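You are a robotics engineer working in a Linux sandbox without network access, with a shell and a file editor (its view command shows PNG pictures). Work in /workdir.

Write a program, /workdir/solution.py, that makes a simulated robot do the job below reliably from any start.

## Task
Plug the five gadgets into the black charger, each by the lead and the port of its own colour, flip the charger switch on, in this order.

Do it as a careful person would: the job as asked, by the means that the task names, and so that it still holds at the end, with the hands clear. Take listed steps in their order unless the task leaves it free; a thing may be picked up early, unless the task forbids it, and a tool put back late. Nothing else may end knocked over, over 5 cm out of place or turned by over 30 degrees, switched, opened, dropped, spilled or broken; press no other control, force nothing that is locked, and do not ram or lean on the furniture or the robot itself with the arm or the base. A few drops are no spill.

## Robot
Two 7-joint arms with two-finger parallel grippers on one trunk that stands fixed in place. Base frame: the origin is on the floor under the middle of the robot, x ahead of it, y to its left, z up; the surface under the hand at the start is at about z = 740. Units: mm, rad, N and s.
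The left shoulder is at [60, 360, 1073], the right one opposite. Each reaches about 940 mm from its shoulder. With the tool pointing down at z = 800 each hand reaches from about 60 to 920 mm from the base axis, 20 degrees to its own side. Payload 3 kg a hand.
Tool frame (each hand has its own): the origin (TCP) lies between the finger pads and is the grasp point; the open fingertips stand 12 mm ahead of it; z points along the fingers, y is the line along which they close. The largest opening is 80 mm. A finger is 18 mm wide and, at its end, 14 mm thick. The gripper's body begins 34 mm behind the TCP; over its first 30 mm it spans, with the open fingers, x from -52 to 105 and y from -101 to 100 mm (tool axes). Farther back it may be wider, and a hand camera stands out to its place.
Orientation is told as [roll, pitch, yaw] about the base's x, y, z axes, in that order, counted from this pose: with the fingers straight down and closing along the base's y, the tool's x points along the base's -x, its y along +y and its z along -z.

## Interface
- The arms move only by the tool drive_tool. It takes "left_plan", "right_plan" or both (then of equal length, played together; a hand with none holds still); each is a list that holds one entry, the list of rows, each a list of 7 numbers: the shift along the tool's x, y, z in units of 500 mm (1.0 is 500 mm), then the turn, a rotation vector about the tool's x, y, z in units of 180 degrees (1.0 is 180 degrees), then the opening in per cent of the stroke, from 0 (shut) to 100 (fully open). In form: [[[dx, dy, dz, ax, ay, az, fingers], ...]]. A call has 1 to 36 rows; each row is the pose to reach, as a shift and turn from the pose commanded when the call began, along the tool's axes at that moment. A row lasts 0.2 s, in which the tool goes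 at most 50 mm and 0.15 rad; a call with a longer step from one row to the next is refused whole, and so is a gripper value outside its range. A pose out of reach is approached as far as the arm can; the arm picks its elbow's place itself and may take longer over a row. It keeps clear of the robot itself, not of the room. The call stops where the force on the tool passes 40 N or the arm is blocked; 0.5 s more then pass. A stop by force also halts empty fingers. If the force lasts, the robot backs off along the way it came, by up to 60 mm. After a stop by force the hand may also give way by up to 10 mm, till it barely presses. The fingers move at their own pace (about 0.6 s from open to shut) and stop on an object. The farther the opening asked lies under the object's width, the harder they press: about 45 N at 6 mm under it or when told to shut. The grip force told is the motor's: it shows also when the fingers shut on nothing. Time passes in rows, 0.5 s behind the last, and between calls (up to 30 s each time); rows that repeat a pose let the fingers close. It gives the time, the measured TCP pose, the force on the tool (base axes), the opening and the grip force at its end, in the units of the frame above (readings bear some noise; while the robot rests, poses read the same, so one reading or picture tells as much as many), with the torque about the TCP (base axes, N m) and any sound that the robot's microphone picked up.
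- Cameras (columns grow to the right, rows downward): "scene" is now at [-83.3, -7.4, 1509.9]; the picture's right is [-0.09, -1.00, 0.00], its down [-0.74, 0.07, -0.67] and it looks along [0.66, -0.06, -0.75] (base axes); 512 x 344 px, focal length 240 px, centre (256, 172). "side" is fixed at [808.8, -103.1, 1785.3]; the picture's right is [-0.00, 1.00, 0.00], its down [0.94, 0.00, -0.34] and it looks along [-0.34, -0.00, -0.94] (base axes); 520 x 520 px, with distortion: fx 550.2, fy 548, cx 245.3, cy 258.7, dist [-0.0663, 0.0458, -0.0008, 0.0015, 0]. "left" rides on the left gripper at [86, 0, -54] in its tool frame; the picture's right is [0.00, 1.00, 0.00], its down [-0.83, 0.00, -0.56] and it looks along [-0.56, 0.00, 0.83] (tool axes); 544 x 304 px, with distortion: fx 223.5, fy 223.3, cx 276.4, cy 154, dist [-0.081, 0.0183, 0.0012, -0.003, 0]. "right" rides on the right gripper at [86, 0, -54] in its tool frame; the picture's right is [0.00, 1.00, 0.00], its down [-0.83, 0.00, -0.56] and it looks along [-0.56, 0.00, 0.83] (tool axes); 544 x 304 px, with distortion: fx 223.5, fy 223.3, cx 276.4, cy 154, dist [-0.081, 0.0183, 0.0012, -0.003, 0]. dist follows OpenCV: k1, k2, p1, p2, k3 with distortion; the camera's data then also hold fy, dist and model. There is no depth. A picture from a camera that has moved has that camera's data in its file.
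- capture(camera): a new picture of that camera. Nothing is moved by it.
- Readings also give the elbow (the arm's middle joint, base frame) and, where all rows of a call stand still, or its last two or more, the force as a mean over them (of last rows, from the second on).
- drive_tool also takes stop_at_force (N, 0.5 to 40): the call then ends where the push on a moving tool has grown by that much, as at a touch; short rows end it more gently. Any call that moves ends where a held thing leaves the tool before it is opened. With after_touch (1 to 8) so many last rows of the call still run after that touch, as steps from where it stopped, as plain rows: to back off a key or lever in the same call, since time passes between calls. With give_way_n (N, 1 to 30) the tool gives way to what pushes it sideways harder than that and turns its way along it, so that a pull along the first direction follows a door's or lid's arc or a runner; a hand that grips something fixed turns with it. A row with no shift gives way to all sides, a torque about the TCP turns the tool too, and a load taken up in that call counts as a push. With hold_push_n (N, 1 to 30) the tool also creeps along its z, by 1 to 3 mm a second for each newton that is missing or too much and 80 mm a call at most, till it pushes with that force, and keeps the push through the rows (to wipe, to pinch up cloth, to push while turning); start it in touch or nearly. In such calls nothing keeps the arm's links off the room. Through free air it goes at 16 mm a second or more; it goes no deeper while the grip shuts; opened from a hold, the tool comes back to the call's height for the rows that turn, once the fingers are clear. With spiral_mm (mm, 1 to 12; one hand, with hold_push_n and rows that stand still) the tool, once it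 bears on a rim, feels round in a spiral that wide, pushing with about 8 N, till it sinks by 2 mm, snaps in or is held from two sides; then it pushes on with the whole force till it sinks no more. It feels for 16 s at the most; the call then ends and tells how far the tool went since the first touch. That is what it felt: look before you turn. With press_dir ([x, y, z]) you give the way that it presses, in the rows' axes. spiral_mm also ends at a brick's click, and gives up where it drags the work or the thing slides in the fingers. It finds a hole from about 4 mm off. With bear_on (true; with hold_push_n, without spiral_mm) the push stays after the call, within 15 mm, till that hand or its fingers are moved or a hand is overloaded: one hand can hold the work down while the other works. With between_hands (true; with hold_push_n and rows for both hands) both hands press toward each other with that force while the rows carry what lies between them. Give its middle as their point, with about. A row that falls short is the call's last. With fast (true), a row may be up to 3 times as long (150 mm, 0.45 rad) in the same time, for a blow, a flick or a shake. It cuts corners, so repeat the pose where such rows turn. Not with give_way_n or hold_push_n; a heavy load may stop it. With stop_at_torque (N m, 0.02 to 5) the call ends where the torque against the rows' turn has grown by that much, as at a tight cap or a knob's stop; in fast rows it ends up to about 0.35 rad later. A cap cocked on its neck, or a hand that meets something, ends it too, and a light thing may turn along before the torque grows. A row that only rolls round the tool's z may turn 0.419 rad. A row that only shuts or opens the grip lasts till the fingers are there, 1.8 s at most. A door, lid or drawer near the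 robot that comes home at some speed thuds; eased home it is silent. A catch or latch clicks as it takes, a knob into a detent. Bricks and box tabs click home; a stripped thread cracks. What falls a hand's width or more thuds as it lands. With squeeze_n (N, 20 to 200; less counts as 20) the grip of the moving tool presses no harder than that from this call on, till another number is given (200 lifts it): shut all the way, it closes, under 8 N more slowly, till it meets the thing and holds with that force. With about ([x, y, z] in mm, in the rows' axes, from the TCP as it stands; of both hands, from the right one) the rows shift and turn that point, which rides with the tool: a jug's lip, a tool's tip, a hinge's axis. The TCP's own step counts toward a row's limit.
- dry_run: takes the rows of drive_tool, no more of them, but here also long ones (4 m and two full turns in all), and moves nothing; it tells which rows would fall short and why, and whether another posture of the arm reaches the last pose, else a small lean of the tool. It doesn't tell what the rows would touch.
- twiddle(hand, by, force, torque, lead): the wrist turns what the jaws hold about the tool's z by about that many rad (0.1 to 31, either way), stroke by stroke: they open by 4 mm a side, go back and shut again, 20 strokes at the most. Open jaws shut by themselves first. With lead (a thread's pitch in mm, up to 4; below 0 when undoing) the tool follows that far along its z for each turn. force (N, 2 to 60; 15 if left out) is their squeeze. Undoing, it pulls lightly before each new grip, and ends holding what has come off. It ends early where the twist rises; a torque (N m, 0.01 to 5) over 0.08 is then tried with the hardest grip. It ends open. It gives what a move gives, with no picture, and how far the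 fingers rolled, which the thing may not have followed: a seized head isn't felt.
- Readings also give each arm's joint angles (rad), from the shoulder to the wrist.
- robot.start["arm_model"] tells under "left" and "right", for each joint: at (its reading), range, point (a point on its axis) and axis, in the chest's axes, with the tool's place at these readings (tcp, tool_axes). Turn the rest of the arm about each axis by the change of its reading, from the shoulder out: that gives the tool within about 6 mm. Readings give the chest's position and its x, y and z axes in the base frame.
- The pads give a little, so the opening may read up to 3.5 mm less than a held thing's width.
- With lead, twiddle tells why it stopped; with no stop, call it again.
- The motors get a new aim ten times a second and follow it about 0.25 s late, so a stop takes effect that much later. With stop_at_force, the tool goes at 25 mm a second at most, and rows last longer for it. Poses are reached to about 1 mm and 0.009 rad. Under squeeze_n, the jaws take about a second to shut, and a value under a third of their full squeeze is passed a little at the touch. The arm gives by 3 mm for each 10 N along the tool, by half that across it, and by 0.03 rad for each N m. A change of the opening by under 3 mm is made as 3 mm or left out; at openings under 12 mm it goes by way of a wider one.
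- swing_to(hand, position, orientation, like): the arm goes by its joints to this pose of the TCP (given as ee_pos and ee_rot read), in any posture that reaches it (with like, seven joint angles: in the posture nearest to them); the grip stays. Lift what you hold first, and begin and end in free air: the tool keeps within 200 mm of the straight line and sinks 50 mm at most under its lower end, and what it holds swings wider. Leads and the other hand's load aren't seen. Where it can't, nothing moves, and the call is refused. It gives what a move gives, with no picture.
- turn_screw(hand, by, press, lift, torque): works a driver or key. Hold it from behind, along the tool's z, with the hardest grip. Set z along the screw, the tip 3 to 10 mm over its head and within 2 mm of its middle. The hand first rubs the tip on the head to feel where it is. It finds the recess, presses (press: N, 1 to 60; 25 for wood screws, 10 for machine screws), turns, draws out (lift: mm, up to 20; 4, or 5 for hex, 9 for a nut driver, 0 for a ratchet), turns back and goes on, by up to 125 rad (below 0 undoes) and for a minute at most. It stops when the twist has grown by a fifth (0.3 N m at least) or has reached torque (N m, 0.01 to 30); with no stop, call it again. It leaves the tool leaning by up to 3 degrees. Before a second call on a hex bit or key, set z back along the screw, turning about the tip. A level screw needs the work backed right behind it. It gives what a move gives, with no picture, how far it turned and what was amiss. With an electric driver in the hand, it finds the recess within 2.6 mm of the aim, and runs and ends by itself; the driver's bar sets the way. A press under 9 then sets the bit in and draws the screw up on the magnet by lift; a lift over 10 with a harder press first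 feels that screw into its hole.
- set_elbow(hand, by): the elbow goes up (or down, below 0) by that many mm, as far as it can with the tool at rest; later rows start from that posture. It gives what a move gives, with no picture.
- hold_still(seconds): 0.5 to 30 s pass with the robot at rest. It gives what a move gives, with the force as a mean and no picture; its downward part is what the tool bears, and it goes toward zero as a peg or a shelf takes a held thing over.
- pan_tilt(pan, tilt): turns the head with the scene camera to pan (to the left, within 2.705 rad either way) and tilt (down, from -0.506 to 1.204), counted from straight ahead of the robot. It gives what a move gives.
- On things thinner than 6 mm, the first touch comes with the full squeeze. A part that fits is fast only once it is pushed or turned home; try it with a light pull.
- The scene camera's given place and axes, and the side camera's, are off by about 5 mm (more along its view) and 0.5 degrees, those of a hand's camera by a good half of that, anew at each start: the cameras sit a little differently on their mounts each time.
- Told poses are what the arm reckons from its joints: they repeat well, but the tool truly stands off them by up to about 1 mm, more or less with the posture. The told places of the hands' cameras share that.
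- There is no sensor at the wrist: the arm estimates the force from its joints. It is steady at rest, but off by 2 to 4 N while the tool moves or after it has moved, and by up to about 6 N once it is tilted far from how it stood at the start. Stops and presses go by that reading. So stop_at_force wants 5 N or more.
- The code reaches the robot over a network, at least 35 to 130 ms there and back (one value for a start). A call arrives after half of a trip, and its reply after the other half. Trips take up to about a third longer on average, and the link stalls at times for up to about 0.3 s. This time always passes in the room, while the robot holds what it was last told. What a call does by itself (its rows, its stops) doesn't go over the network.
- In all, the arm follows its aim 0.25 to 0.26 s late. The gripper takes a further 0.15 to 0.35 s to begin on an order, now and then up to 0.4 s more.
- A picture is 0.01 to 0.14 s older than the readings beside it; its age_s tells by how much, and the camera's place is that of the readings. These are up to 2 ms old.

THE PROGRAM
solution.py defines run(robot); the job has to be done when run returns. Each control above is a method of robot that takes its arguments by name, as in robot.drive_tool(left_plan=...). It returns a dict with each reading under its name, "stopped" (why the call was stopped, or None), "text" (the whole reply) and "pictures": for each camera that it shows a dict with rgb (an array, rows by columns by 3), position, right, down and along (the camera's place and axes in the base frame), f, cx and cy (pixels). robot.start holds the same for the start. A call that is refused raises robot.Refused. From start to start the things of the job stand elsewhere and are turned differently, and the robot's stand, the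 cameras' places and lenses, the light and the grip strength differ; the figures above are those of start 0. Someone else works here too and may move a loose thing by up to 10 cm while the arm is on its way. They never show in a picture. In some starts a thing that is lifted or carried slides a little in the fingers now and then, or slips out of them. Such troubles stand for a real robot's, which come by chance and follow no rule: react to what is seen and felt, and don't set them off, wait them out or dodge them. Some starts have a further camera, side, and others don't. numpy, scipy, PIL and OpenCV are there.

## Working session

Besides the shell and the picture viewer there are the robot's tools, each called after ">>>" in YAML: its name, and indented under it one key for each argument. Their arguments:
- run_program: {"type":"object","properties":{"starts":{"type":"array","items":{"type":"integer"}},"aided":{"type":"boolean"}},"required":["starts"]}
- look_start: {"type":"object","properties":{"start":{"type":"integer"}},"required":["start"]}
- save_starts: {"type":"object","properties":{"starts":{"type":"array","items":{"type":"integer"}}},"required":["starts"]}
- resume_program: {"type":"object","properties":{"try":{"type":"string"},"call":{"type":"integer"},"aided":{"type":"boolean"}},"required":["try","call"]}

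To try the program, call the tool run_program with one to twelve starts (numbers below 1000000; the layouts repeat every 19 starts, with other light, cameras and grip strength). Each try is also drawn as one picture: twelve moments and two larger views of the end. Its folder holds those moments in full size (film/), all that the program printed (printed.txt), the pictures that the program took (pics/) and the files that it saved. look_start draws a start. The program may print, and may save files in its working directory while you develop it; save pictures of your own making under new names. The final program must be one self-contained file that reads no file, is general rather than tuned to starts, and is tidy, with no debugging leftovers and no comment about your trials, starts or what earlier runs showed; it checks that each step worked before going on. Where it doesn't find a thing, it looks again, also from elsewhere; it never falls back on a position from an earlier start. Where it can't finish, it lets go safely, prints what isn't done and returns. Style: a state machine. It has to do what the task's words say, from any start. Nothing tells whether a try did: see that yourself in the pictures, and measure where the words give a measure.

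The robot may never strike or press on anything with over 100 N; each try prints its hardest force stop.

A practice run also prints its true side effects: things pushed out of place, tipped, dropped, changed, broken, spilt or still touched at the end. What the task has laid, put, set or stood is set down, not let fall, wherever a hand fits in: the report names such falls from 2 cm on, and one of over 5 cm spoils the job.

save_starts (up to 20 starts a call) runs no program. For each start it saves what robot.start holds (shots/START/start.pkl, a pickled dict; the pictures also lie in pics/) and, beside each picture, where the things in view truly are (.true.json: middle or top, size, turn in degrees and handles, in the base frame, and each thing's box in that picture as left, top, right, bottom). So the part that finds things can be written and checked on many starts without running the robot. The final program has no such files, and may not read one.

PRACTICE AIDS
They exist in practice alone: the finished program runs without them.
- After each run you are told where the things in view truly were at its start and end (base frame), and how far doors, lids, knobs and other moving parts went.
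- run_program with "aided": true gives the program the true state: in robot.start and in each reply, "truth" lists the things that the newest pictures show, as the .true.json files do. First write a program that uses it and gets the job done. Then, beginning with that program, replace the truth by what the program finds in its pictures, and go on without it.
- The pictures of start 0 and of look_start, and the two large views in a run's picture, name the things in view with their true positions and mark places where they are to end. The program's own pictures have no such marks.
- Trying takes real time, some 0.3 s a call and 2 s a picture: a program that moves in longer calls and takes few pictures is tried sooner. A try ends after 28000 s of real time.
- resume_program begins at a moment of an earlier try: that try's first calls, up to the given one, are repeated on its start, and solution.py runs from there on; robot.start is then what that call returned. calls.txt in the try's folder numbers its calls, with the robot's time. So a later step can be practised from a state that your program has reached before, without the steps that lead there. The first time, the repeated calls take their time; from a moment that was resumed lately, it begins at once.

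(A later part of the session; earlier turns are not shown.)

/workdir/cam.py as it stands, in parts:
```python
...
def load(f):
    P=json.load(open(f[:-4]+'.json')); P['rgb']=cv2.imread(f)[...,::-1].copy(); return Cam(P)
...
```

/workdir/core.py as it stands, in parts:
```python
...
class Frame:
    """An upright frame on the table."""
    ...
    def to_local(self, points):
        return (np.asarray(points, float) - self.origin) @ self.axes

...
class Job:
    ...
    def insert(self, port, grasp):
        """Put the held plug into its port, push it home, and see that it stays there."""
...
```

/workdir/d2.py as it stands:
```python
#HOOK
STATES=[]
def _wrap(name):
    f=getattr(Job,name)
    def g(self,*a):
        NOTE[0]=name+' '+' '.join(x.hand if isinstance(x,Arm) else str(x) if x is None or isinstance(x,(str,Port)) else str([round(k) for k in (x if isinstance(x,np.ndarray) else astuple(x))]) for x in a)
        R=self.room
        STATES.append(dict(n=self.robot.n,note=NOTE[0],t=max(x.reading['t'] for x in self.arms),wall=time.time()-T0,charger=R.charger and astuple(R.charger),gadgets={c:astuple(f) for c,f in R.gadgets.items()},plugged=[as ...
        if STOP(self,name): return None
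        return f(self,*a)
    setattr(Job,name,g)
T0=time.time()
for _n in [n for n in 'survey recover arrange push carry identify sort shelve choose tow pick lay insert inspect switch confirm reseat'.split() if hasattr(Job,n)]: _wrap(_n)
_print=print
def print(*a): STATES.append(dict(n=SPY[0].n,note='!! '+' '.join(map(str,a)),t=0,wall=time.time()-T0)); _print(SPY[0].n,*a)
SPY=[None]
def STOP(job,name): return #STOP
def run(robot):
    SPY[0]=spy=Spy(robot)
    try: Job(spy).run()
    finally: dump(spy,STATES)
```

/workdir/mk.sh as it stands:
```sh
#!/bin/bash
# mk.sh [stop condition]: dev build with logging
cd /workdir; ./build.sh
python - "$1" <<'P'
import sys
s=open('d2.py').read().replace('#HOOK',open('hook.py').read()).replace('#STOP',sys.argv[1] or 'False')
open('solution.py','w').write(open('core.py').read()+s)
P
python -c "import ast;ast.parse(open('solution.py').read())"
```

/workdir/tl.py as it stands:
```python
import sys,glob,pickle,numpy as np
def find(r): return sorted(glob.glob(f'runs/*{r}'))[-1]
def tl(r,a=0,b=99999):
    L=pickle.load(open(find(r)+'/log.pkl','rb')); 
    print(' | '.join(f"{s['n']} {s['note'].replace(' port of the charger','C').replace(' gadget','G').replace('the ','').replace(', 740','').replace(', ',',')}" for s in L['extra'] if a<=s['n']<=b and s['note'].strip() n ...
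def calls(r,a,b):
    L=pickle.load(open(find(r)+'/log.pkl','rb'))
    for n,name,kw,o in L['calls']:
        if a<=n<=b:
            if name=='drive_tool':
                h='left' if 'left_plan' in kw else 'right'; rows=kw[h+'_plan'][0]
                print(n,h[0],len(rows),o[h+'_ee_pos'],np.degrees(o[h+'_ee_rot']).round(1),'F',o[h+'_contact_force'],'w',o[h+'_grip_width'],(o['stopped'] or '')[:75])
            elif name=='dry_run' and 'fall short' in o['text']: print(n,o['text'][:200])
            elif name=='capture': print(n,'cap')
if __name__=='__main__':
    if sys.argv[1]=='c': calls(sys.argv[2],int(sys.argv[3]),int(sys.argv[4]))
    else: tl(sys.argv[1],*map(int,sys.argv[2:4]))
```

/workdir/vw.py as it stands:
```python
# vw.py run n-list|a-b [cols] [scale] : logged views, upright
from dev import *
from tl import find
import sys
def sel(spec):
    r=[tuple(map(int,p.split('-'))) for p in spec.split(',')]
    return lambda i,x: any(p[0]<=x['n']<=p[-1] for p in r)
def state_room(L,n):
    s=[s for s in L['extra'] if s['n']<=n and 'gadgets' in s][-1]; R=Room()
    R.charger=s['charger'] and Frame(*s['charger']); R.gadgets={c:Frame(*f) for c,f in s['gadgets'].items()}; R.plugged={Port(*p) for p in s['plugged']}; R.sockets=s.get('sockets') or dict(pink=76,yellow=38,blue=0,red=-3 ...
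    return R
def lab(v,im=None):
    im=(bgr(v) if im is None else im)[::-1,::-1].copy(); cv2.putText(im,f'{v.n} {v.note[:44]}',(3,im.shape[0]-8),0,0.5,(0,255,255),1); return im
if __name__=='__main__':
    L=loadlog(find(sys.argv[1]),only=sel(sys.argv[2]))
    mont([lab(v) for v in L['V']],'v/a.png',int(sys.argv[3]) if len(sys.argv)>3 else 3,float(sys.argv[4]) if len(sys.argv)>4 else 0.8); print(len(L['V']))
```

>>> run_program:
  starts: [4,6,7,9]

```text
start 4: the program crashed; ended at 170 s after 130 calls; force stops 0; side effects: none; picture: runs/018_start4/film.png
truly, at the start (base frame, mm): green lead middle [292.0, 130.0, 742.0]; green plug middle [317.0, -6.0, 746.0], turned -164.0 degrees; green plug middle [356.0, 7.0, 746.0], turned -158.0 degrees; red lead middle [486.0, 325.0, 742.0]; red plug middle [485.0, 162.0, 746.0], turned 114.0 degrees; red plug middle [527.0, 167.0, 746.0], turned -69.0 degrees; yellow lead middle [455.0, 173.0, 743.0]; yellow plug middle [483.0, 44.0, 746.0], turned -60.0 degrees; yellow plug middle [521.0, 60.0, 746.0], turned 48.0 degrees; blue lead middle [438.0, -251.0, 742.0]; blue plug middle [385.0, -112.0, 746.0], turned 63.0 degrees; blue plug middle [426.0, -103.0, 746.0], turned 89.0 degrees; pink lead middle [520.0, -165.0, 742.0]; pink plug middle [540.0, -43.0, 746.0], turned 46.0 degrees; pink plug middle [580.0, -57.0, 746.0], turned 40.0 degrees; charger switch middle [657.0, -70.0, 797.0], turned to -9.0 degrees (shut -9.0, open 9.0)
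truly, at the end (base frame, mm): green lead middle [292.0, 130.0, 742.0]; green plug middle [317.0, -6.0, 746.0], turned -164.0 degrees; green plug middle [356.0, 7.0, 746.0], turned -158.0 degrees; red lead middle [486.0, 325.0, 742.0]; red plug middle [485.0, 162.0, 746.0], turned 114.0 degrees; red plug middle [527.0, 167.0, 746.0], turned -69.0 degrees; yellow lead middle [455.0, 173.0, 743.0]; yellow plug middle [483.0, 44.0, 746.0], turned -60.0 degrees; yellow plug middle [521.0, 60.0, 746.0], turned 48.0 degrees; blue lead middle [438.0, -251.0, 742.0]; blue plug middle [385.0, -112.0, 746.0], turned 63.0 degrees; blue plug middle [426.0, -103.0, 746.0], turned 89.0 degrees; pink lead middle [520.0, -165.0, 742.0]; pink plug middle [540.0, -43.0, 746.0], turned 46.0 degrees; pink plug middle [580.0, -57.0, 746.0], turned 40.0 degrees; charger switch middle [657.0, -70.0, 797.0], turned to -9.0 degrees (shut -9.0, open 9.0)
truly, parts that move: charger switch turns from -9 (shut) to 9 (open) degrees: -9 at the start, -9 to -9 on the way, -9 at the end
Traceback (most recent call last):
  File "solution.py", line 2057, in run
    try: Job(spy).run()
         ~~~~~~~~~~~~^^
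  File "solution.py", line 1494, in run
    state = state()
  File "solution.py", line 2043, in g
    NOTE[0]=name+' '+' '.join(x.hand if isinstance(x,Arm) else str(x) if x is None or isinstance(x,(str,Port)) else str([round(k) for k in (x if isinstance(x,np.ndarray) else astuple(x))]) for x in a)
                     ~~~~~~~~^^^^^^^^^^^^^^^^^^^^^^^^^^^^^^^^^^^^^^^^^^^^^^^^^^^^^^^^^^^^^^^^^^^^^^^^^^^^^^^^^^^^^^^^^^^^^^^^^^^^^^^^^^^^^^^^^^^^^^^^^^^^^^^^^^^^^^^^^^^^^^^^^^^^^^^^^^^^^^^^^^^^^^^^^^^
  File "solution.py", line 2043, in <genexpr>
    NOTE[0]=name+' '+' '.join(x.hand if isinstance(x,Arm) else str(x) if x is None or isinstance(x,(str,Port)) else str([round(k) for k in (x if isinstance(x,np.ndarray) else astuple(x))]) for x in a)
                                                                                                                                                                               ~~~~~~~^^^
TypeError: astuple() should be called on dataclass instances

start 6: the program crashed; ended at 143 s after 132 calls; force stops 0; side effects: none; picture: runs/018_start6/film.png
truly, at the start (base frame, mm): green lead middle [429.0, 340.0, 740.0]; green plug middle [472.0, 209.0, 746.0], turned -133.0 degrees; green plug middle [509.0, 228.0, 746.0], turned -153.0 degrees; red lead middle [614.0, 235.0, 743.0]; red plug middle [522.0, 99.0, 746.0], turned 142.0 degrees; red plug middle [560.0, 82.0, 746.0], turned -176.0 degrees; yellow lead middle [671.0, 230.0, 743.0]; yellow plug middle [637.0, 102.0, 746.0], turned -27.0 degrees; yellow plug middle [677.0, 96.0, 746.0], turned 33.0 degrees; blue lead middle [573.0, -141.0, 743.0]; blue plug middle [517.0, -3.0, 746.0], turned -163.0 degrees; blue plug middle [558.0, 7.0, 746.0],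 turned -168.0 degrees; pink lead middle [634.0, -149.0, 743.0]; pink plug middle [633.0, -28.0, 746.0], turned 14.0 degrees; pink plug middle [674.0, -31.0, 746.0], turned -28.0 degrees; charger switch middle [807.0, -20.0, 797.0], turned to -9.0 degrees (shut -9.0, open 9.0)
truly, at the end (base frame, mm): green lead middle [429.0, 340.0, 740.0]; green plug middle [472.0, 209.0, 746.0], turned -133.0 degrees; green plug middle [509.0, 228.0, 746.0], turned -153.0 degrees; red lead middle [614.0, 235.0, 743.0]; red plug middle [522.0, 99.0, 746.0], turned 142.0 degrees; red plug middle [560.0, 82.0, 746.0], turned -176.0 degrees; yellow lead middle [671.0, 230.0, 743.0]; yellow plug middle [637.0, 102.0, 746.0], turned -27.0 degrees; yellow plug middle [677.0, 96.0, 746.0], turned 33.0 degrees; blue lead middle [573.0, -141.0, 743.0]; blue plug middle [517.0, -3.0, 746.0], turned -163.0 degrees; blue plug middle [558.0, 7.0, 746.0], turned -168.0 degrees; pink lead middle [634.0, -149.0, 743.0]; pink plug middle [633.0, -28.0, 746.0], turned 14.0 degrees; pink plug middle [674.0, -31.0, 746.0], turned -28.0 degrees; charger switch middle [807.0, -20.0, 797.0], turned to -9.0 degrees (shut -9.0, open 9.0)
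truly, parts that move: charger switch turns from -9 (shut) to 9 (open) degrees: -9 at the start, -9 to -9 on the way, -9 at the end
30 Gadgets not found: blue.
Traceback (most recent call last):
  File "solution.py", line 2057, in run
    try: Job(spy).run()
         ~~~~~~~~~~~~^^
  File "solution.py", line 1494, in run
    state = state()
  File "solution.py", line 2043, in g
    NOTE[0]=name+' '+' '.join(x.hand if isinstance(x,Arm) else str(x) if x is None or isinstance(x,(str,Port)) else str([round(k) for k in (x if isinstance(x,np.ndarray) else astuple(x))]) for x in a)
                     ~~~~~~~~^^^^^^^^^^^^^^^^^^^^^^^^^^^^^^^^^^^^^^^^^^^^^^^^^^^^^^^^^^^^^^^^^^^^^^^^^^^^^^^^^^^^^^^^^^^^^^^^^^^^^^^^^^^^^^^^^^^^^^^^^^^^^^^^^^^^^^^^^^^^^^^^^^^^^^^^^^^^^^^^^^^^^^^^^^^
  File "solution.py", line 2043, in <genexpr>
    NOTE[0]=name+' '+' '.join(x.hand if isinstance(x,Arm) else str(x) if x is None or isinstance(x,(str,Port)) else str([round(k) for k in (x if isinstance(x,np.ndarray) else astuple(x))]) for x in a)
                                                                                                                                                                               ~~~~~~~^^^
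TypeError: astuple() should be called on dataclass instances

start 7: the program crashed; ended at 198 s after 148 calls; force stops 0; side effects: none; picture: runs/018_start7/film.png
truly, at the start (base frame, mm): green lead middle [472.0, 127.0, 742.0]; green plug middle [455.0, -10.0, 746.0], turned -88.0 degrees; green plug middle [497.0, -9.0, 746.0], turned -115.0 degrees; red lead middle [545.0, 119.0, 743.0]; red plug middle [548.0, -45.0, 746.0], turned -138.0 degrees; red plug middle [589.0, -38.0, 746.0], turned -88.0 degrees; yellow lead middle [603.0, 78.0, 743.0]; yellow plug middle [670.0, -37.0, 746.0], turned -144.0 degrees; yellow plug middle [702.0, -11.0, 746.0], turned -145.0 degrees; blue lead middle [556.0, -283.0, 744.0]; blue plug middle [488.0, -151.0, 746.0], turned 22.0 degrees; blue plug middle [528.0, -138.0, 746.0], turned 38.0 degrees; pink lead middle [597.0, -301.0, 743.0]; pink plug middle [596.0, -173.0, 746.0], turned 178.0 degrees; pink plug middle [638.0, -191.0, 746.0], turned -176.0 degrees; charger switch middle [807.0, -120.0, 797.0], turned to -9.0 degrees (shut -9.0, open 9.0)
truly, at the end (base frame, mm): green lead middle [472.0, 127.0, 742.0]; green plug middle [455.0, -10.0, 746.0], turned -88.0 degrees; green plug middle [497.0, -9.0, 746.0], turned -115.0 degrees; red lead middle [545.0, 119.0, 743.0]; red plug middle [548.0, -45.0, 746.0], turned -138.0 degrees; red plug middle [589.0, -38.0, 746.0], turned -88.0 degrees; yellow lead middle [603.0, 78.0, 743.0]; yellow plug middle [670.0, -37.0, 746.0], turned -144.0 degrees; yellow plug middle [702.0, -11.0, 746.0], turned -145.0 degrees; blue lead middle [556.0, -283.0, 744.0]; blue plug middle [488.0, -151.0, 746.0], turned 22.0 degrees; blue plug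 middle [528.0, -138.0, 746.0], turned 38.0 degrees; pink lead middle [597.0, -301.0, 743.0]; pink plug middle [596.0, -173.0, 746.0], turned 178.0 degrees; pink plug middle [638.0, -191.0, 746.0], turned -176.0 degrees; charger switch middle [807.0, -120.0, 797.0], turned to -9.0 degrees (shut -9.0, open 9.0)
truly, parts that move: charger switch turns from -9 (shut) to 9 (open) degrees: -9 at the start, -9 to -9 on the way, -9 at the end
Traceback (most recent call last):
  File "solution.py", line 2057, in run
    try: Job(spy).run()
         ~~~~~~~~~~~~^^
  File "solution.py", line 1494, in run
    state = state()
  File "solution.py", line 2043, in g
    NOTE[0]=name+' '+' '.join(x.hand if isinstance(x,Arm) else str(x) if x is None or isinstance(x,(str,Port)) else str([round(k) for k in (x if isinstance(x,np.ndarray) else astuple(x))]) for x in a)
                     ~~~~~~~~^^^^^^^^^^^^^^^^^^^^^^^^^^^^^^^^^^^^^^^^^^^^^^^^^^^^^^^^^^^^^^^^^^^^^^^^^^^^^^^^^^^^^^^^^^^^^^^^^^^^^^^^^^^^^^^^^^^^^^^^^^^^^^^^^^^^^^^^^^^^^^^^^^^^^^^^^^^^^^^^^^^^^^^^^^^
  File "solution.py", line 2043, in <genexpr>
    NOTE[0]=name+' '+' '.join(x.hand if isinstance(x,Arm) else str(x) if x is None or isinstance(x,(str,Port)) else str([round(k) for k in (x if isinstance(x,np.ndarray) else astuple(x))]) for x in a)
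                                                                                                                                                                               ~~~~~~~^^^
TypeError: astuple() should be called on dataclass instances

start 9: the program crashed; ended at 195 s after 163 calls; force stops 0; side effects: none; picture: runs/018_start9/film.png
truly, at the start (base frame, mm): green lead middle [531.0, 206.0, 742.0]; green plug middle [449.0, 94.0, 746.0], turned -122.0 degrees; green plug middle [486.0, 75.0, 746.0], turned -118.0 degrees; red lead middle [588.0, 99.0, 743.0]; red plug middle [492.0, -34.0, 746.0], turned 101.0 degrees; red plug middle [531.0, -53.0, 746.0], turned 60.0 degrees; yellow lead middle [546.0, 83.0, 744.0]; yellow plug middle [576.0, -47.0, 747.0], turned -67.0 degrees; yellow plug middle [615.0, -31.0, 746.0], turned 161.0 degrees; blue lead middle [477.0, -426.0, 742.0]; blue plug middle [494.0, -279.0, 746.0], turned 35.0 degrees; blue plug middle [535.0, -290.0, 746.0], turned 62.0 degrees; pink lead middle [660.0, -279.0, 742.0]; pink plug middle [643.0, -160.0, 746.0], turned 81.0 degrees; pink plug middle [685.0, -156.0, 746.0], turned -134.0 degrees; charger switch middle [757.0, -170.0, 797.0], turned to -9.0 degrees (shut -9.0, open 9.0)
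truly, at the end (base frame, mm): green lead middle [531.0, 206.0, 742.0]; green plug middle [449.0, 94.0, 746.0], turned -122.0 degrees; green plug middle [486.0, 75.0, 746.0], turned -118.0 degrees; red lead middle [588.0, 99.0, 743.0]; red plug middle [492.0, -34.0, 746.0], turned 99.0 degrees; red plug middle [531.0, -53.0, 746.0], turned 58.0 degrees; yellow lead middle [546.0, 83.0, 744.0]; yellow plug middle [576.0, -47.0, 747.0], turned -67.0 degrees; yellow plug middle [615.0, -31.0, 746.0], turned 161.0 degrees; blue lead middle [477.0, -426.0, 742.0]; blue plug middle [494.0, -279.0, 746.0], turned 35.0 degrees; blue plug middle [535.0, -290.0, 746.0], turned 62.0 degrees; pink lead middle [661.0, -279.0, 742.0]; pink plug middle [643.0, -160.0, 746.0], turned 81.0 degrees; pink plug middle [685.0, -156.0, 746.0], turned -134.0 degrees; charger switch middle [757.0, -170.0, 797.0], turned to -9.0 degrees (shut -9.0, open 9.0)
truly, parts that move: charger switch turns from -9 (shut) to 9 (open) degrees: -9 at the start, -9 to -9 on the way, -9 at the end
57 The pink gadget didn't slide.
126 The pink gadget didn't slide.
Traceback (most recent call last):
  File "solution.py", line 2057, in run
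    try: Job(spy).run()
         ~~~~~~~~~~~~^^
  File "solution.py", line 1494, in run
    state = state()
  File "solution.py", line 2043, in g
    NOTE[0]=name+' '+' '.join(x.hand if isinstance(x,Arm) else str(x) if x is None or isinstance(x,(str,Port)) else str([round(k) for k in (x if isinstance(x,np.ndarray) else astuple(x))]) for x in a)
                     ~~~~~~~~^^^^^^^^^^^^^^^^^^^^^^^^^^^^^^^^^^^^^^^^^^^^^^^^^^^^^^^^^^^^^^^^^^^^^^^^^^^^^^^^^^^^^^^^^^^^^^^^^^^^^^^^^^^^^^^^^^^^^^^^^^^^^^^^^^^^^^^^^^^^^^^^^^^^^^^^^^^^^^^^^^^^^^^^^^^
  File "solution.py", line 2043, in <genexpr>
    NOTE[0]=name+' '+' '.join(x.hand if isinstance(x,Arm) else str(x) if x is None or isinstance(x,(str,Port)) else str([round(k) for k in (x if isinstance(x,np.ndarray) else astuple(x))]) for x in a)
                                                                                                                                                                               ~~~~~~~^^^
TypeError: astuple() should be called on dataclass instances
```

```bash
cd /workdir && sed -i "s/else str(\[round(k) for k in (x if/else str(len(x)) if isinstance(x,list) else str([round(k) for k in (x if/" d2.py && ./mk.sh "" && python tl.py 018_start9 && python - <<'P'
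import pickle,numpy as np,sys
sys.path.insert(0,'/workdir')
from core import *
from tl import find
L=pickle.load(open(find('018_start9')+'/log.pkl','rb'))
for s in L['extra']:
    if 'gadgets' in s and s['charger'] and s['note'].startswith(('push pink','carry pink','arrange')) and s['n']<150:
        C=Frame(*s['charger']); print(s['n'],s['note'],{c:(C.to_local(Frame(*f).origin)[:2].round().tolist(),round(f[3])) for c,f in s['gadgets'].items() if c in('pink','blue')})
P
python tl.py c 018_start9 48 57; python vw.py 018_start6 1-30 4 0.7
```

```text
0 survey  | 30 push blue left | 46 push pink left | 57 !! The pinkG didn't slide. | 57 push green right | 72 push yellow right | 85 push green right | 98 push red right | 111 push pink left | 126 !! The pinkG didn't slide. | 126 carry pink left | 141 push pink left | 154 identify  | 157 sort  wall 137
30 arrange  {'pink': ([-34.0, 158.0], -2), 'blue': ([-45.0, 273.0], 4)}
46 arrange  {'pink': ([-34.0, 158.0], -2), 'blue': ([1.0, 278.0], 0)}
46 push pink left {'pink': ([-34.0, 158.0], -2), 'blue': ([1.0, 278.0], 0)}
57 arrange  {'pink': ([-31.0, 157.0], 0), 'blue': ([1.0, 278.0], 0)}
72 arrange  {'pink': ([-31.0, 157.0], 0), 'blue': ([1.0, 278.0], 0)}
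85 arrange  {'pink': ([-31.0, 157.0], 0), 'blue': ([1.0, 278.0], 0)}
98 arrange  {'pink': ([-31.0, 157.0], 0), 'blue': ([1.0, 278.0], 0)}
111 arrange  {'pink': ([-31.0, 157.0], 0), 'blue': ([1.0, 278.0], 0)}
111 push pink left {'pink': ([-31.0, 157.0], 0), 'blue': ([1.0, 278.0], 0)}
126 arrange  {'pink': ([-32.0, 158.0], 0), 'blue': ([1.0, 278.0], 0)}
126 carry pink left {'pink': ([-32.0, 158.0], 0), 'blue': ([1.0, 278.0], 0)}
141 arrange  {'pink': ([1.0, 165.0], 1), 'blue': ([1.0, 278.0], 0)}
141 push pink left {'pink': ([1.0, 165.0], 1), 'blue': ([1.0, 278.0], 0)}
48 l 6 [592.9, 61.4, 890.1] [ 0.2  0.1 -1.6] F [0.0, -0.4, -0.7] w 80.0 
49 cap
51 l 9 [633.1, 59.2, 817.8] [  0.  -40.1  -0.9] F [1.5, 0.0, -0.3] w 35.9 
52 l 3 [652.6, 58.1, 778.7] [  0.  -40.1  -1. ] F [0.4, -0.7, -0.4] w 35.9 
53 l 14 [672.3, 58.2, 779.8] [ -0.4 -39.8  -1.3] F [-6.3, 0.0, 0.0] w 35.9 stopped in row 8 (left hand): the force on the tool changed by as much as w
54 l 5 [639.3, 59.8, 818.1] [  0.2 -39.9  -0.6] F [0.5, 1.0, -0.5] w 35.9 
56 l 9 [603.3, 60.1, 888.2] [ 0.5 -0.3 -0.2] F [0.8, 0.4, -1.6] w 80.0 
57 cap
8
```

View /workdir/v/a.png

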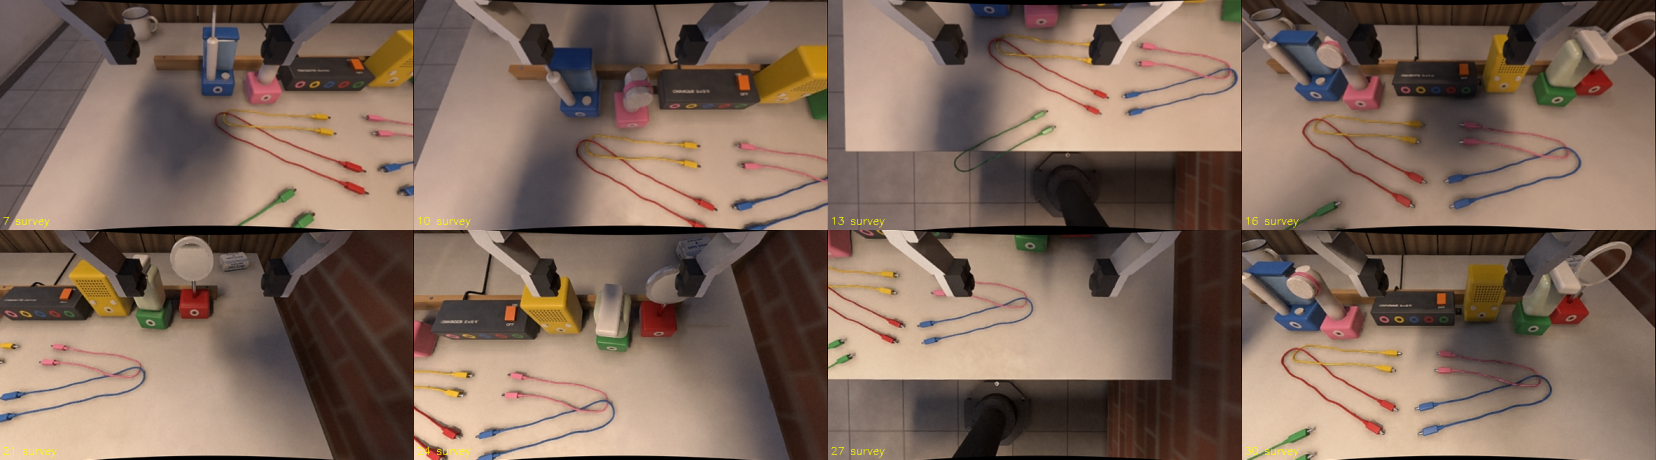

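```bash
cd /workdir && ls && wc -l src/*.py && cat hook.py d2.py mk.sh build.sh
```

```text
build.sh
cam.py
col.py
core.py
d1.py
d2.py
d3.py
dev.py
e1.py
e2.py
e3.py
ed.py
hook.py
ins.py
lib0.py
m1.py
m2.py
mk.sh
mont.py
p1.py
p2.py
p3.py
p4.py
pics
pk.py
rooms.pkl
rooms19.pkl
runs
shots
show.py
solution.py
src
src_v14
src_v15
src_v16
src_v17
start0
t1.py
t10.py
t11.py
t12.py
t13.py
t14.py
t15.py
t16.py
t17.py
t18.py
t19.py
t2.py
t20.py
t21.py
t22.py
t23.py
t24.py
t25.py
t26.py
t27.py
t28.py
t29.py
t3.py
t30.py
t31.py
t32.py
t33.py
t34.py
t35.py
t36.py
t4.py
t5.py
t6.py
t7.py
t8.py
t9.py
tl.py
top.py
v
vw.py
x5.pkl
   29 src/a_head.py
   72 src/b_geom.py
   93 src/c_shapes.py
  260 src/d_view.py
  156 src/e_fit.py
  207 src/f_arm.py
  281 src/g_room.py
  368 src/h_plan.py
  543 src/i_job.py
 2009 total


import pickle, time
LOG = []
_look = Arm.look
def look(self):
    v = _look(self)
    P = self.robot.last_picture
    LOG.append(dict(hand=self.hand, n=self.robot.n, tool=v.tool, opening=v.opening, mount=self.camera.mount.copy(), t=self.reading['t'],
                    pic={k: x for k, x in P.items() if k != 'rgb'}, png=cv2.imencode('.png', P['rgb'])[1].tobytes(), note=NOTE[0]))
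    return v
NOTE = ['']
Arm.look = look
class Spy:
    def __init__(s, r):
        s.r = r; s.n = 0; s.start = r.start; s.Refused = r.Refused; s.calls = []
    def __getattr__(s, name):
        f = getattr(s.r, name)
        def g(**kw):
            s.n += 1
            out = f(**kw)
            if name == 'capture': s.last_picture = out['pictures'][kw['camera']]
            s.calls.append((s.n, name, kw, {k: x for k, x in out.items() if k != 'pictures'}))
            return out
        return g
def dump(spy, extra=None):
    pickle.dump(dict(views=LOG, calls=spy.calls, start={k: x for k, x in spy.start.items() if k != 'pictures'},
                     pics={h: spy.start['pictures'][h] for h in HANDS}, extra=extra), open('log.pkl', 'wb'))
#HOOK
STATES=[]
def _wrap(name):
    f=getattr(Job,name)
    def g(self,*a):
        NOTE[0]=name+' '+' '.join(x.hand if isinstance(x,Arm) else str(x) if x is None or isinstance(x,(str,Port)) else str(len(x)) if isinstance(x,list) else str([round(k) for k in (x if isinstance(x,np.ndarray) else astuple(x))]) for x in a)
        R=self.room
        STATES.append(dict(n=self.robot.n,note=NOTE[0],t=max(x.reading['t'] for x in self.arms),wall=time.time()-T0,charger=R.charger and astuple(R.charger),gadgets={c:astuple(f) for c,f in R.gadgets.items()},plugged=[astuple(p) for p in R.plugged],sockets=dict(R.sockets)))
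        if STOP(self,name): return None
        return f(self,*a)
    setattr(Job,name,g)
T0=time.time()
for _n in [n for n in 'survey recover arrange push carry identify sort shelve choose tow pick lay insert inspect switch confirm reseat'.split() if hasattr(Job,n)]: _wrap(_n)
_print=print
def print(*a): STATES.append(dict(n=SPY[0].n,note='!! '+' '.join(map(str,a)),t=0,wall=time.time()-T0)); _print(SPY[0].n,*a)
SPY=[None]
def STOP(job,name): return #STOP
def run(robot):
    SPY[0]=spy=Spy(robot)
    try: Job(spy).run()
    finally: dump(spy,STATES)
#!/bin/bash
# mk.sh [stop condition]: dev build with logging
cd /workdir; ./build.sh
python - "$1" <<'P'
import sys
s=open('d2.py').read().replace('#HOOK',open('hook.py').read()).replace('#STOP',sys.argv[1] or 'False')
open('solution.py','w').write(open('core.py').read()+s)
P
python -c "import ast;ast.parse(open('solution.py').read())"
#!/bin/bash
# build.sh [dev]: concatenate the parts
cd /workdir; cat src/[a-y]_*.py > core.py
if [ "$1" = final ]; then cp core.py solution.py; elif [ -n "$1" ]; then cat core.py $1 > solution.py; fi
```

```bash
cd /workdir && cat src/a_head.py src/b_geom.py src/c_shapes.py
```

```text
"""Plug five gadgets into a charger, each by the lead of its colour, then switch it on.

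The program is a state machine (class Job):

    SURVEY -> ARRANGE -> PLUG -> INSPECT -> SWITCH -> CONFIRM -> done

Everything is located with the hand cameras, by fitting models of the things to colour
maps. Each gadget is first backed against the batten, which takes the push of its plug.
Plugs are held from behind, with the hand leaning so that it clears the tall gadgets.

Units are mm, N and degrees. Each thing has a frame on the table: for a gadget or the
charger it lies under the port, with u pointing into the port, v to the left and z up; for
a plug it lies under the middle of the body, with u pointing along the pin.
"""
import itertools
from collections import Counter
from dataclasses import astuple, dataclass, replace
from functools import cached_property, lru_cache, partial

import cv2
import numpy as np
from scipy.optimize import least_squares, linear_sum_assignment, nnls
from scipy.sparse.csgraph import dijkstra
from scipy.spatial.transform import Rotation

HANDS = ("left", "right")
COLOURS = ("red", "pink", "yellow", "green", "blue")
UP = np.array([0.0, 0.0, 1.0])


# --------------------------------------------------------------------------- geometry

def heading(yaw):
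    return np.array([np.cos(np.radians(yaw)), np.sin(np.radians(yaw)), 0.0])


def wrap(angle):
    return (angle + 180.0) % 360.0 - 180.0


def ramp(x, zero, one):
    return np.clip((x - zero) / (one - zero), 0.0, 1.0)


def box(u0, u1, v0, v1, z0, z1):
    return np.array(list(itertools.product((u0, u1), (v0, v1), (z0, z1))), float)


def rounded(u0, u1, v0, v1, z0, z1, radius):
    """Points on the corners of a box with rounded edges."""
    core = box(u0 + radius, u1 - radius, v0 + radius, v1 - radius, z0 + radius, z1 - radius)
    ways = box(0, 1, 0, 1, 0, 1)[1:]
    ways /= np.linalg.norm(ways, axis=1, keepdims=True)
    return (core[:, None] + radius * box(-1, 1, -1, 1, -1, 1)[:, None] * ways).reshape(-1, 3)


@dataclass(frozen=True)
class Frame:
    """An upright frame on the table."""
    x: float
    y: float
    z: float
    yaw: float

    @classmethod
    def at(cls, point, yaw):
        return cls(*map(float, point), float(yaw))

    @cached_property
    def origin(self):
        return np.array([self.x, self.y, self.z])

    @cached_property
    def axes(self):
        return np.column_stack([heading(self.yaw), heading(self.yaw + 90), UP])

    def to_base(self, points):
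        return np.asarray(points, float) @ self.axes.T + self.origin

    def to_local(self, points):
        return (np.asarray(points, float) - self.origin) @ self.axes

    def shifted(self, du=0.0, dv=0.0, turn=0.0):
        return Frame.at(self.to_base([du, dv, 0.0]), self.yaw + turn)

    def distance(self, other):
        return float(np.hypot(self.x - other.x, self.y - other.y))



def grid(*axes):
    """Every combination of the values along the axes, as points."""
    return np.stack(np.meshgrid(*axes, indexing="ij"), axis=-1).astype(float)


def surface(limits, spacing=12.0):
    """Points all over the faces of a box."""
    limits = np.reshape(limits, (3, 2))
    points = grid(*[np.linspace(low, high, int((high - low) / spacing) + 2)
                    for low, high in limits]).reshape(-1, 3)
    return points[(points[:, :, None] == limits).any(axis=(1, 2))]


# --------------------------------------------------------------------------- shapes

PORT_HEIGHT = 27.8
RING = (6.1, 12.0)                   # inner and outer radius of a port's ring
PAD = (9.5, -5.5, 9.4, 8.75)         # a pad's front, rear, depth and half width

SOCKETS = np.arange(-2, 3) * 38.0    # v of the charger's ports
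SWITCH = np.array([43.4, -70.3, 60.0])
CHARGER = ((0, 76, -101, 101, 0, 55), (28, 58, -81, -60, 55, 63), (41, 64, -128, 128, 0, 8))
BATTEN = (87, 106, -468, 468, 0, 42)  # in the charger's frame
TABLE_FRONT, TABLE_HALF = -342.0, 650.0

PLUG_HALF, PLUG_AXIS, PIN = 14.0, 6.0, 9.0
PLUG_BODY = rounded(-PLUG_HALF, PLUG_HALF, -6, 6, 0, 12, 2.0)
SEATED_PLUG = (-42, 0, -6, 6, 15, PORT_HEIGHT + 6)  # in its port's frame
PLUG_TAIL = np.vstack([box(-14, -14, -3.5, 3.5, 2.5, 9.5), box(-25, -25, -2.5, 2.5, 3.5, 8.5)])


@dataclass(frozen=True)
class Gadget:
    """A gadget: its coloured base, the boxes (u, v and z limits) of what stands on it, how
    it is held from above, and its side of the charger."""
    depth: float
    width: float
    height: float
    upper: tuple
    hold: tuple                      # the point between the pads
    hold_width: float
    hold_yaws: tuple                 # 0: the pads take its sides, 90: its front and back
    side: int

    @cached_property
    def base(self):
        return rounded(*self.boxes[0], 6.3)

    @cached_property
    def boxes(self):
        return ((0, self.depth, -self.width / 2, self.width / 2, 0, self.height),) + self.upper

    @cached_property
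    def points(self):
        return np.vstack([surface(limits) for limits in self.boxes])


GADGETS = {
    "blue": Gadget(88, 83, 50, ((40, 86, -40, 40, 50, 144), (10, 34, 4, 28, 50, 150),
                                (-6, 26, 12, 20, 150, 212), (12, 34, -30, -8, 50, 57)),
                   (63, -14, 128), 46, (90,), 1),
    "pink": Gadget(77, 72, 49, ((23, 63, -19, 19, 49, 168), (7, 42, -20, 20, 128, 170)),
                   (38, 0, 149), 40, (0,), 1),
    "yellow": Gadget(70.5, 84, 128, ((-4, 0, -34, 34, 50, 66),), (35.3, 0, 111), 70.5, (90,), -1),
    "green": Gadget(75, 70, 49, ((8, 68, -27, 27, 49, 150), (-18, 68, -17, 17, 148, 169)),
                    (37, 0, 160), 34, (0,), -1),
    "red": Gadget(78, 78, 45, ((33, 47, -7, 7, 45, 100), (33, 47, -49, 49, 122, 174),
                               (33, 47, -42, 42, 106, 190), (33, 47, -26, 26, 99, 197)),
                  (40, 0, 183), 12, (90, 55, 125, 40, 140), -1),
}


@dataclass(frozen=True)
class Lead:
    """A lead: how far its bend is from its plugs when it lies doubled, the lane in which it
    waits for its turn (the bend's u and v in the charger's frame, and the way the plugs point),
    and which end goes in first."""
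    half: float
    lane: tuple
    charger_first: bool

    @property
    def reach(self):
        return 2 * self.half - 120


# In the order in which they are plugged in.
LEADS = {
    "pink": Lead(211, (-300, -58, 25), False),
    "blue": Lead(260, (-295, -295, 48), False),
    "yellow": Lead(234, (-92, 610, -90), True),
    "red": Lead(294, (-182, 615, -90), True),
    "green": Lead(245, (-272, 560, -90), True),
}


def finger_solids(opening):
    solids = []
    for side in (-1, 1):
        def slab(half, near, far, z):
            return box(-half, half, side * (opening / 2 + near), side * (opening / 2 + far), z, z)
        solids += [np.vstack([slab(9, 0, 14, 10), slab(9, 0, 15, -6)]),
                   np.vstack([slab(9, 7, 17, -5), slab(11, 17, 28, -34)])]
    return solids
```

>>> run_program:
  starts: [4,6,7,9]

```text
start 4: the program ran to its end; ended at 1445 s after 1071 calls; force stops 0; side effects: none; picture: runs/019_start4/film.png
truly, at the start (base frame, mm): green lead middle [292.0, 130.0, 742.0]; green plug middle [317.0, -6.0, 746.0], turned -164.0 degrees; green plug middle [356.0, 7.0, 746.0], turned -158.0 degrees; red lead middle [486.0, 325.0, 742.0]; red plug middle [485.0, 162.0, 746.0], turned 114.0 degrees; red plug middle [527.0, 167.0, 746.0], turned -69.0 degrees; yellow lead middle [455.0, 173.0, 743.0]; yellow plug middle [483.0, 44.0, 746.0], turned -60.0 degrees; yellow plug middle [521.0, 60.0, 746.0], turned 48.0 degrees; blue lead middle [438.0, -251.0, 742.0]; blue plug middle [385.0, -112.0, 746.0], turned 63.0 degrees; blue plug middle [426.0, -103.0, 746.0], turned 89.0 degrees; pink lead middle [520.0, -165.0, 742.0]; pink plug middle [540.0, -43.0, 746.0], turned 46.0 degrees; pink plug middle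 [580.0, -57.0, 746.0], turned 40.0 degrees; charger switch middle [657.0, -70.0, 797.0], turned to -9.0 degrees (shut -9.0, open 9.0)
truly, at the end (base frame, mm): green lead middle [515.0, -171.0, 752.0]; green plug middle [610.0, -273.0, 768.0], turned -157.0 degrees; green plug middle [600.0, -76.0, 768.0], turned -128.0 degrees; red lead middle [528.0, -250.0, 751.0]; red plug middle [600.0, -38.0, 768.0], turned -66.0 degrees; red plug middle [606.0, -388.0, 768.0], turned -90.0 degrees; yellow lead middle [493.0, -46.0, 751.0]; yellow plug middle [616.0, -172.0, 768.0], turned 153.0 degrees; yellow plug middle [600.0, 38.0, 768.0], turned 150.0 degrees; blue lead middle [546.0, 95.0, 760.0]; blue plug middle [600.0, 0.0, 768.0], turned -102.0 degrees; blue plug middle [598.0, 288.0, 768.0], turned -91.0 degrees; pink lead middle [487.0, 112.0, 751.0]; pink plug middle [609.0, 181.0, 768.0], turned -123.0 degrees; pink plug middle [600.0, 76.0, 768.0], turned -159.0 degrees; charger switch middle [657.0, -70.0, 797.0], turned to 9.0 degrees (shut -9.0, open 9.0)
truly, parts that move: charger switch turns from -9 (shut) to 9 (open) degrees: -9 at the start, -9 to 9 on the way, 9 at the end
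692 The left hand was stopped on its way.
1071 All is plugged in and on.

start 6: the program ran to its end; ended at 2003 s after 1858 calls; force stops 1, the hardest at 48 N; side effects: none; picture: runs/019_start6/film.png
truly, at the start (base frame, mm): green lead middle [429.0, 340.0, 740.0]; green plug middle [472.0, 209.0, 746.0], turned -133.0 degrees; green plug middle [509.0, 228.0, 746.0], turned -153.0 degrees; red lead middle [614.0, 235.0, 743.0]; red plug middle [522.0, 99.0, 746.0], turned 142.0 degrees; red plug middle [560.0, 82.0, 746.0], turned -176.0 degrees; yellow lead middle [671.0, 230.0, 743.0]; yellow plug middle [637.0, 102.0, 746.0], turned -27.0 degrees; yellow plug middle [677.0, 96.0, 746.0], turned 33.0 degrees; blue lead middle [573.0, -141.0, 743.0]; blue plug middle [517.0, -3.0, 746.0], turned -163.0 degrees; blue plug middle [558.0, 7.0, 746.0], turned -168.0 degrees; pink lead middle [634.0, -149.0, 743.0]; pink plug middle [633.0, -28.0, 746.0], turned 14.0 degrees; pink plug middle [674.0, -31.0, 746.0], turned -28.0 degrees; charger switch middle [807.0, -20.0, 797.0], turned to -9.0 degrees (shut -9.0, open 9.0)
truly, at the end (base frame, mm): green lead middle [650.0, -142.0, 753.0]; green plug middle [750.0, -26.0, 768.0], turned 166.0 degrees; green plug middle [760.0, -255.0, 768.0], turned -156.0 degrees; red lead middle [681.0, -213.0, 761.0]; red plug middle [756.0, -355.0, 768.0], turned -93.0 degrees; red plug middle [749.0, 13.0, 767.0], turned 49.0 degrees; yellow lead middle [655.0, -18.0, 753.0]; yellow plug middle [750.0, 88.0, 768.0], turned -77.0 degrees; yellow plug middle [765.0, -124.0, 768.0], turned -17.0 degrees; blue lead middle [642.0, 190.0, 759.0]; blue plug middle [750.0, 50.0, 768.0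], turned 90.0 degrees; blue plug middle [748.0, 340.0, 768.0], turned 124.0 degrees; pink lead middle [647.0, 172.0, 755.0]; pink plug middle [760.0, 230.0, 768.0], turned 7.0 degrees; pink plug middle [750.0, 126.0, 768.0], turned 43.0 degrees; charger switch middle [807.0, -20.0, 797.0], turned to -9.0 degrees (shut -9.0, open 9.0)
truly, parts that move: charger switch turns from -9 (shut) to 9 (open) degrees: -9 at the start, -9 to -9 on the way, -9 at the end
30 Gadgets not found: blue.
307 The right hand was stopped on its way.
338 The right hand was stopped on its way.
777 The yellow plug won't lie free.
956 The fingers have no room at the red plug.
977 The fingers have no room at the red plug.
1014 The fingers have no room at the red plug.
1061 The fingers didn't get the red plug alone.
1126 The fingers didn't get the red plug alone.
1198 The red plug won't lie free.
1245 The fingers have no room at the red plug.
1256 The right hand was stopped on its way.
1351 The fingers have no room at the green plug.
1416 The fingers have no room at the green plug.
1614 The left hand has no free path.
1730 The left hand has no free path.
1855 The left hand has no free path.
1858 Not done: the charger isn't switched on.

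start 7: the program ran to its end; ended at 1222 s after 966 calls; force stops 0; side effects: none; picture: runs/019_start7/film.png
truly, at the start (base frame, mm): green lead middle [472.0, 127.0, 742.0]; green plug middle [455.0, -10.0, 746.0], turned -88.0 degrees; green plug middle [497.0, -9.0, 746.0], turned -115.0 degrees; red lead middle [545.0, 119.0, 743.0]; red plug middle [548.0, -45.0, 746.0], turned -138.0 degrees; red plug middle [589.0, -38.0, 746.0], turned -88.0 degrees; yellow lead middle [603.0, 78.0, 743.0]; yellow plug middle [670.0, -37.0, 746.0], turned -144.0 degrees; yellow plug middle [702.0, -11.0, 746.0], turned -145.0 degrees; blue lead middle [556.0, -283.0, 744.0]; blue plug middle [488.0, -151.0, 746.0], turned 22.0 degrees; blue plug middle [528.0, -138.0, 746.0], turned 38.0 degrees; pink lead middle [597.0, -301.0, 743.0]; pink plug middle [596.0, -173.0, 746.0], turned 178.0 degrees; pink plug middle [638.0, -191.0, 746.0], turned -176.0 degrees; charger switch middle [807.0, -120.0, 797.0], turned to -9.0 degrees (shut -9.0, open 9.0)
truly, at the end (base frame, mm): green lead middle [641.0, -223.0, 753.0]; green plug middle [750.0, -126.0, 768.0], turned -146.0 degrees; green plug middle [760.0, -320.0, 768.0], turned -136.0 degrees; red lead middle [614.0, -244.0, 750.0]; red plug middle [756.0, -407.0, 768.0], turned -90.0 degrees; red plug middle [750.0, -88.0, 768.0], turned -176.0 degrees; yellow lead middle [657.0, -123.0, 754.0]; yellow plug middle [750.0, -12.0, 768.0], turned 95.0 degrees; yellow plug middle [766.0, -230.0, 768.0], turned 163.0 degrees; blue lead middle [624.0, 80.0, 753.0]; blue plug middle [750.0, -50.0, 768.0], turned 21.0 degrees; blue plug middle [748.0, 229.0, 768.0], turned 37.0 degrees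; pink lead middle [653.0, 55.0, 753.0]; pink plug middle [760.0, 121.0, 768.0], turned -1.0 degrees; pink plug middle [749.0, 26.0, 769.0], turned 176.0 degrees; charger switch middle [807.0, -120.0, 797.0], turned to 9.0 degrees (shut -9.0, open 9.0)
truly, parts that move: charger switch turns from -9 (shut) to 9 (open) degrees: -9 at the start, -9 to 9 on the way, 9 at the end
116 The red gadget isn't where it was.
435 The fingers have no room at the blue plug.
732 The fingers have no room at the red plug.
966 All is plugged in and on.

start 9: the program ran to its end; ended at 1205 s after 970 calls; force stops 0; side effects: none; picture: runs/019_start9/film.png
truly, at the start (base frame, mm): green lead middle [531.0, 206.0, 742.0]; green plug middle [449.0, 94.0, 746.0], turned -122.0 degrees; green plug middle [486.0, 75.0, 746.0], turned -118.0 degrees; red lead middle [588.0, 99.0, 743.0]; red plug middle [492.0, -34.0, 746.0], turned 101.0 degrees; red plug middle [531.0, -53.0, 746.0], turned 60.0 degrees; yellow lead middle [546.0, 83.0, 744.0]; yellow plug middle [576.0, -47.0, 747.0], turned -67.0 degrees; yellow plug middle [615.0, -31.0, 746.0], turned 161.0 degrees; blue lead middle [477.0, -426.0, 742.0]; blue plug middle [494.0, -279.0, 746.0], turned 35.0 degrees; blue plug middle [535.0, -290.0, 746.0], turned 62.0 degrees; pink lead middle [660.0, -279.0, 742.0]; pink plug middle [643.0, -160.0, 746.0], turned 81.0 degrees; pink plug middle [685.0, -156.0, 746.0], turned -134.0 degrees; charger switch middle [757.0, -170.0, 797.0], turned to -9.0 degrees (shut -9.0, open 9.0)
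truly, at the end (base frame, mm): green lead middle [584.0, -263.0, 759.0]; green plug middle [700.0, -176.0, 768.0], turned 149.0 degrees; green plug middle [710.0, -384.0, 768.0], turned -61.0 degrees; red lead middle [578.0, -304.0, 754.0]; red plug middle [700.0, -138.0, 768.0], turned -107.0 degrees; red plug middle [706.0, -504.0, 768.0], turned -112.0 degrees; yellow lead middle [602.0, -173.0, 760.0]; yellow plug middle [700.0, -62.0, 768.0], turned -115.0 degrees; yellow plug middle [715.0, -273.0, 768.0], turned -90.0 degrees; blue lead middle [624.0, -6.0, 756.0]; blue plug middle [700.0, -100.0, 768.0], turned -109.0 degrees; blue plug middle [698.0, 178.0, 768.0], turned -93.0 degrees; pink lead middle [595.0, 35.0, 751.0]; pink plug middle [700.0, -24.0, 768.0], turned -115.0 degrees; pink plug middle [710.0, 67.0, 768.0], turned 135.0 degrees; charger switch middle [758.0, -170.0, 797.0], turned to 9.0 degrees (shut -9.0, open 9.0)
truly, parts that move: charger switch turns from -9 (shut) to 9 (open) degrees: -9 at the start, -9 to 9 on the way, 9 at the end
563 The fingers have no room at the yellow plug.
618 The fingers have no room at the yellow plug.
970 All is plugged in and on.
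```

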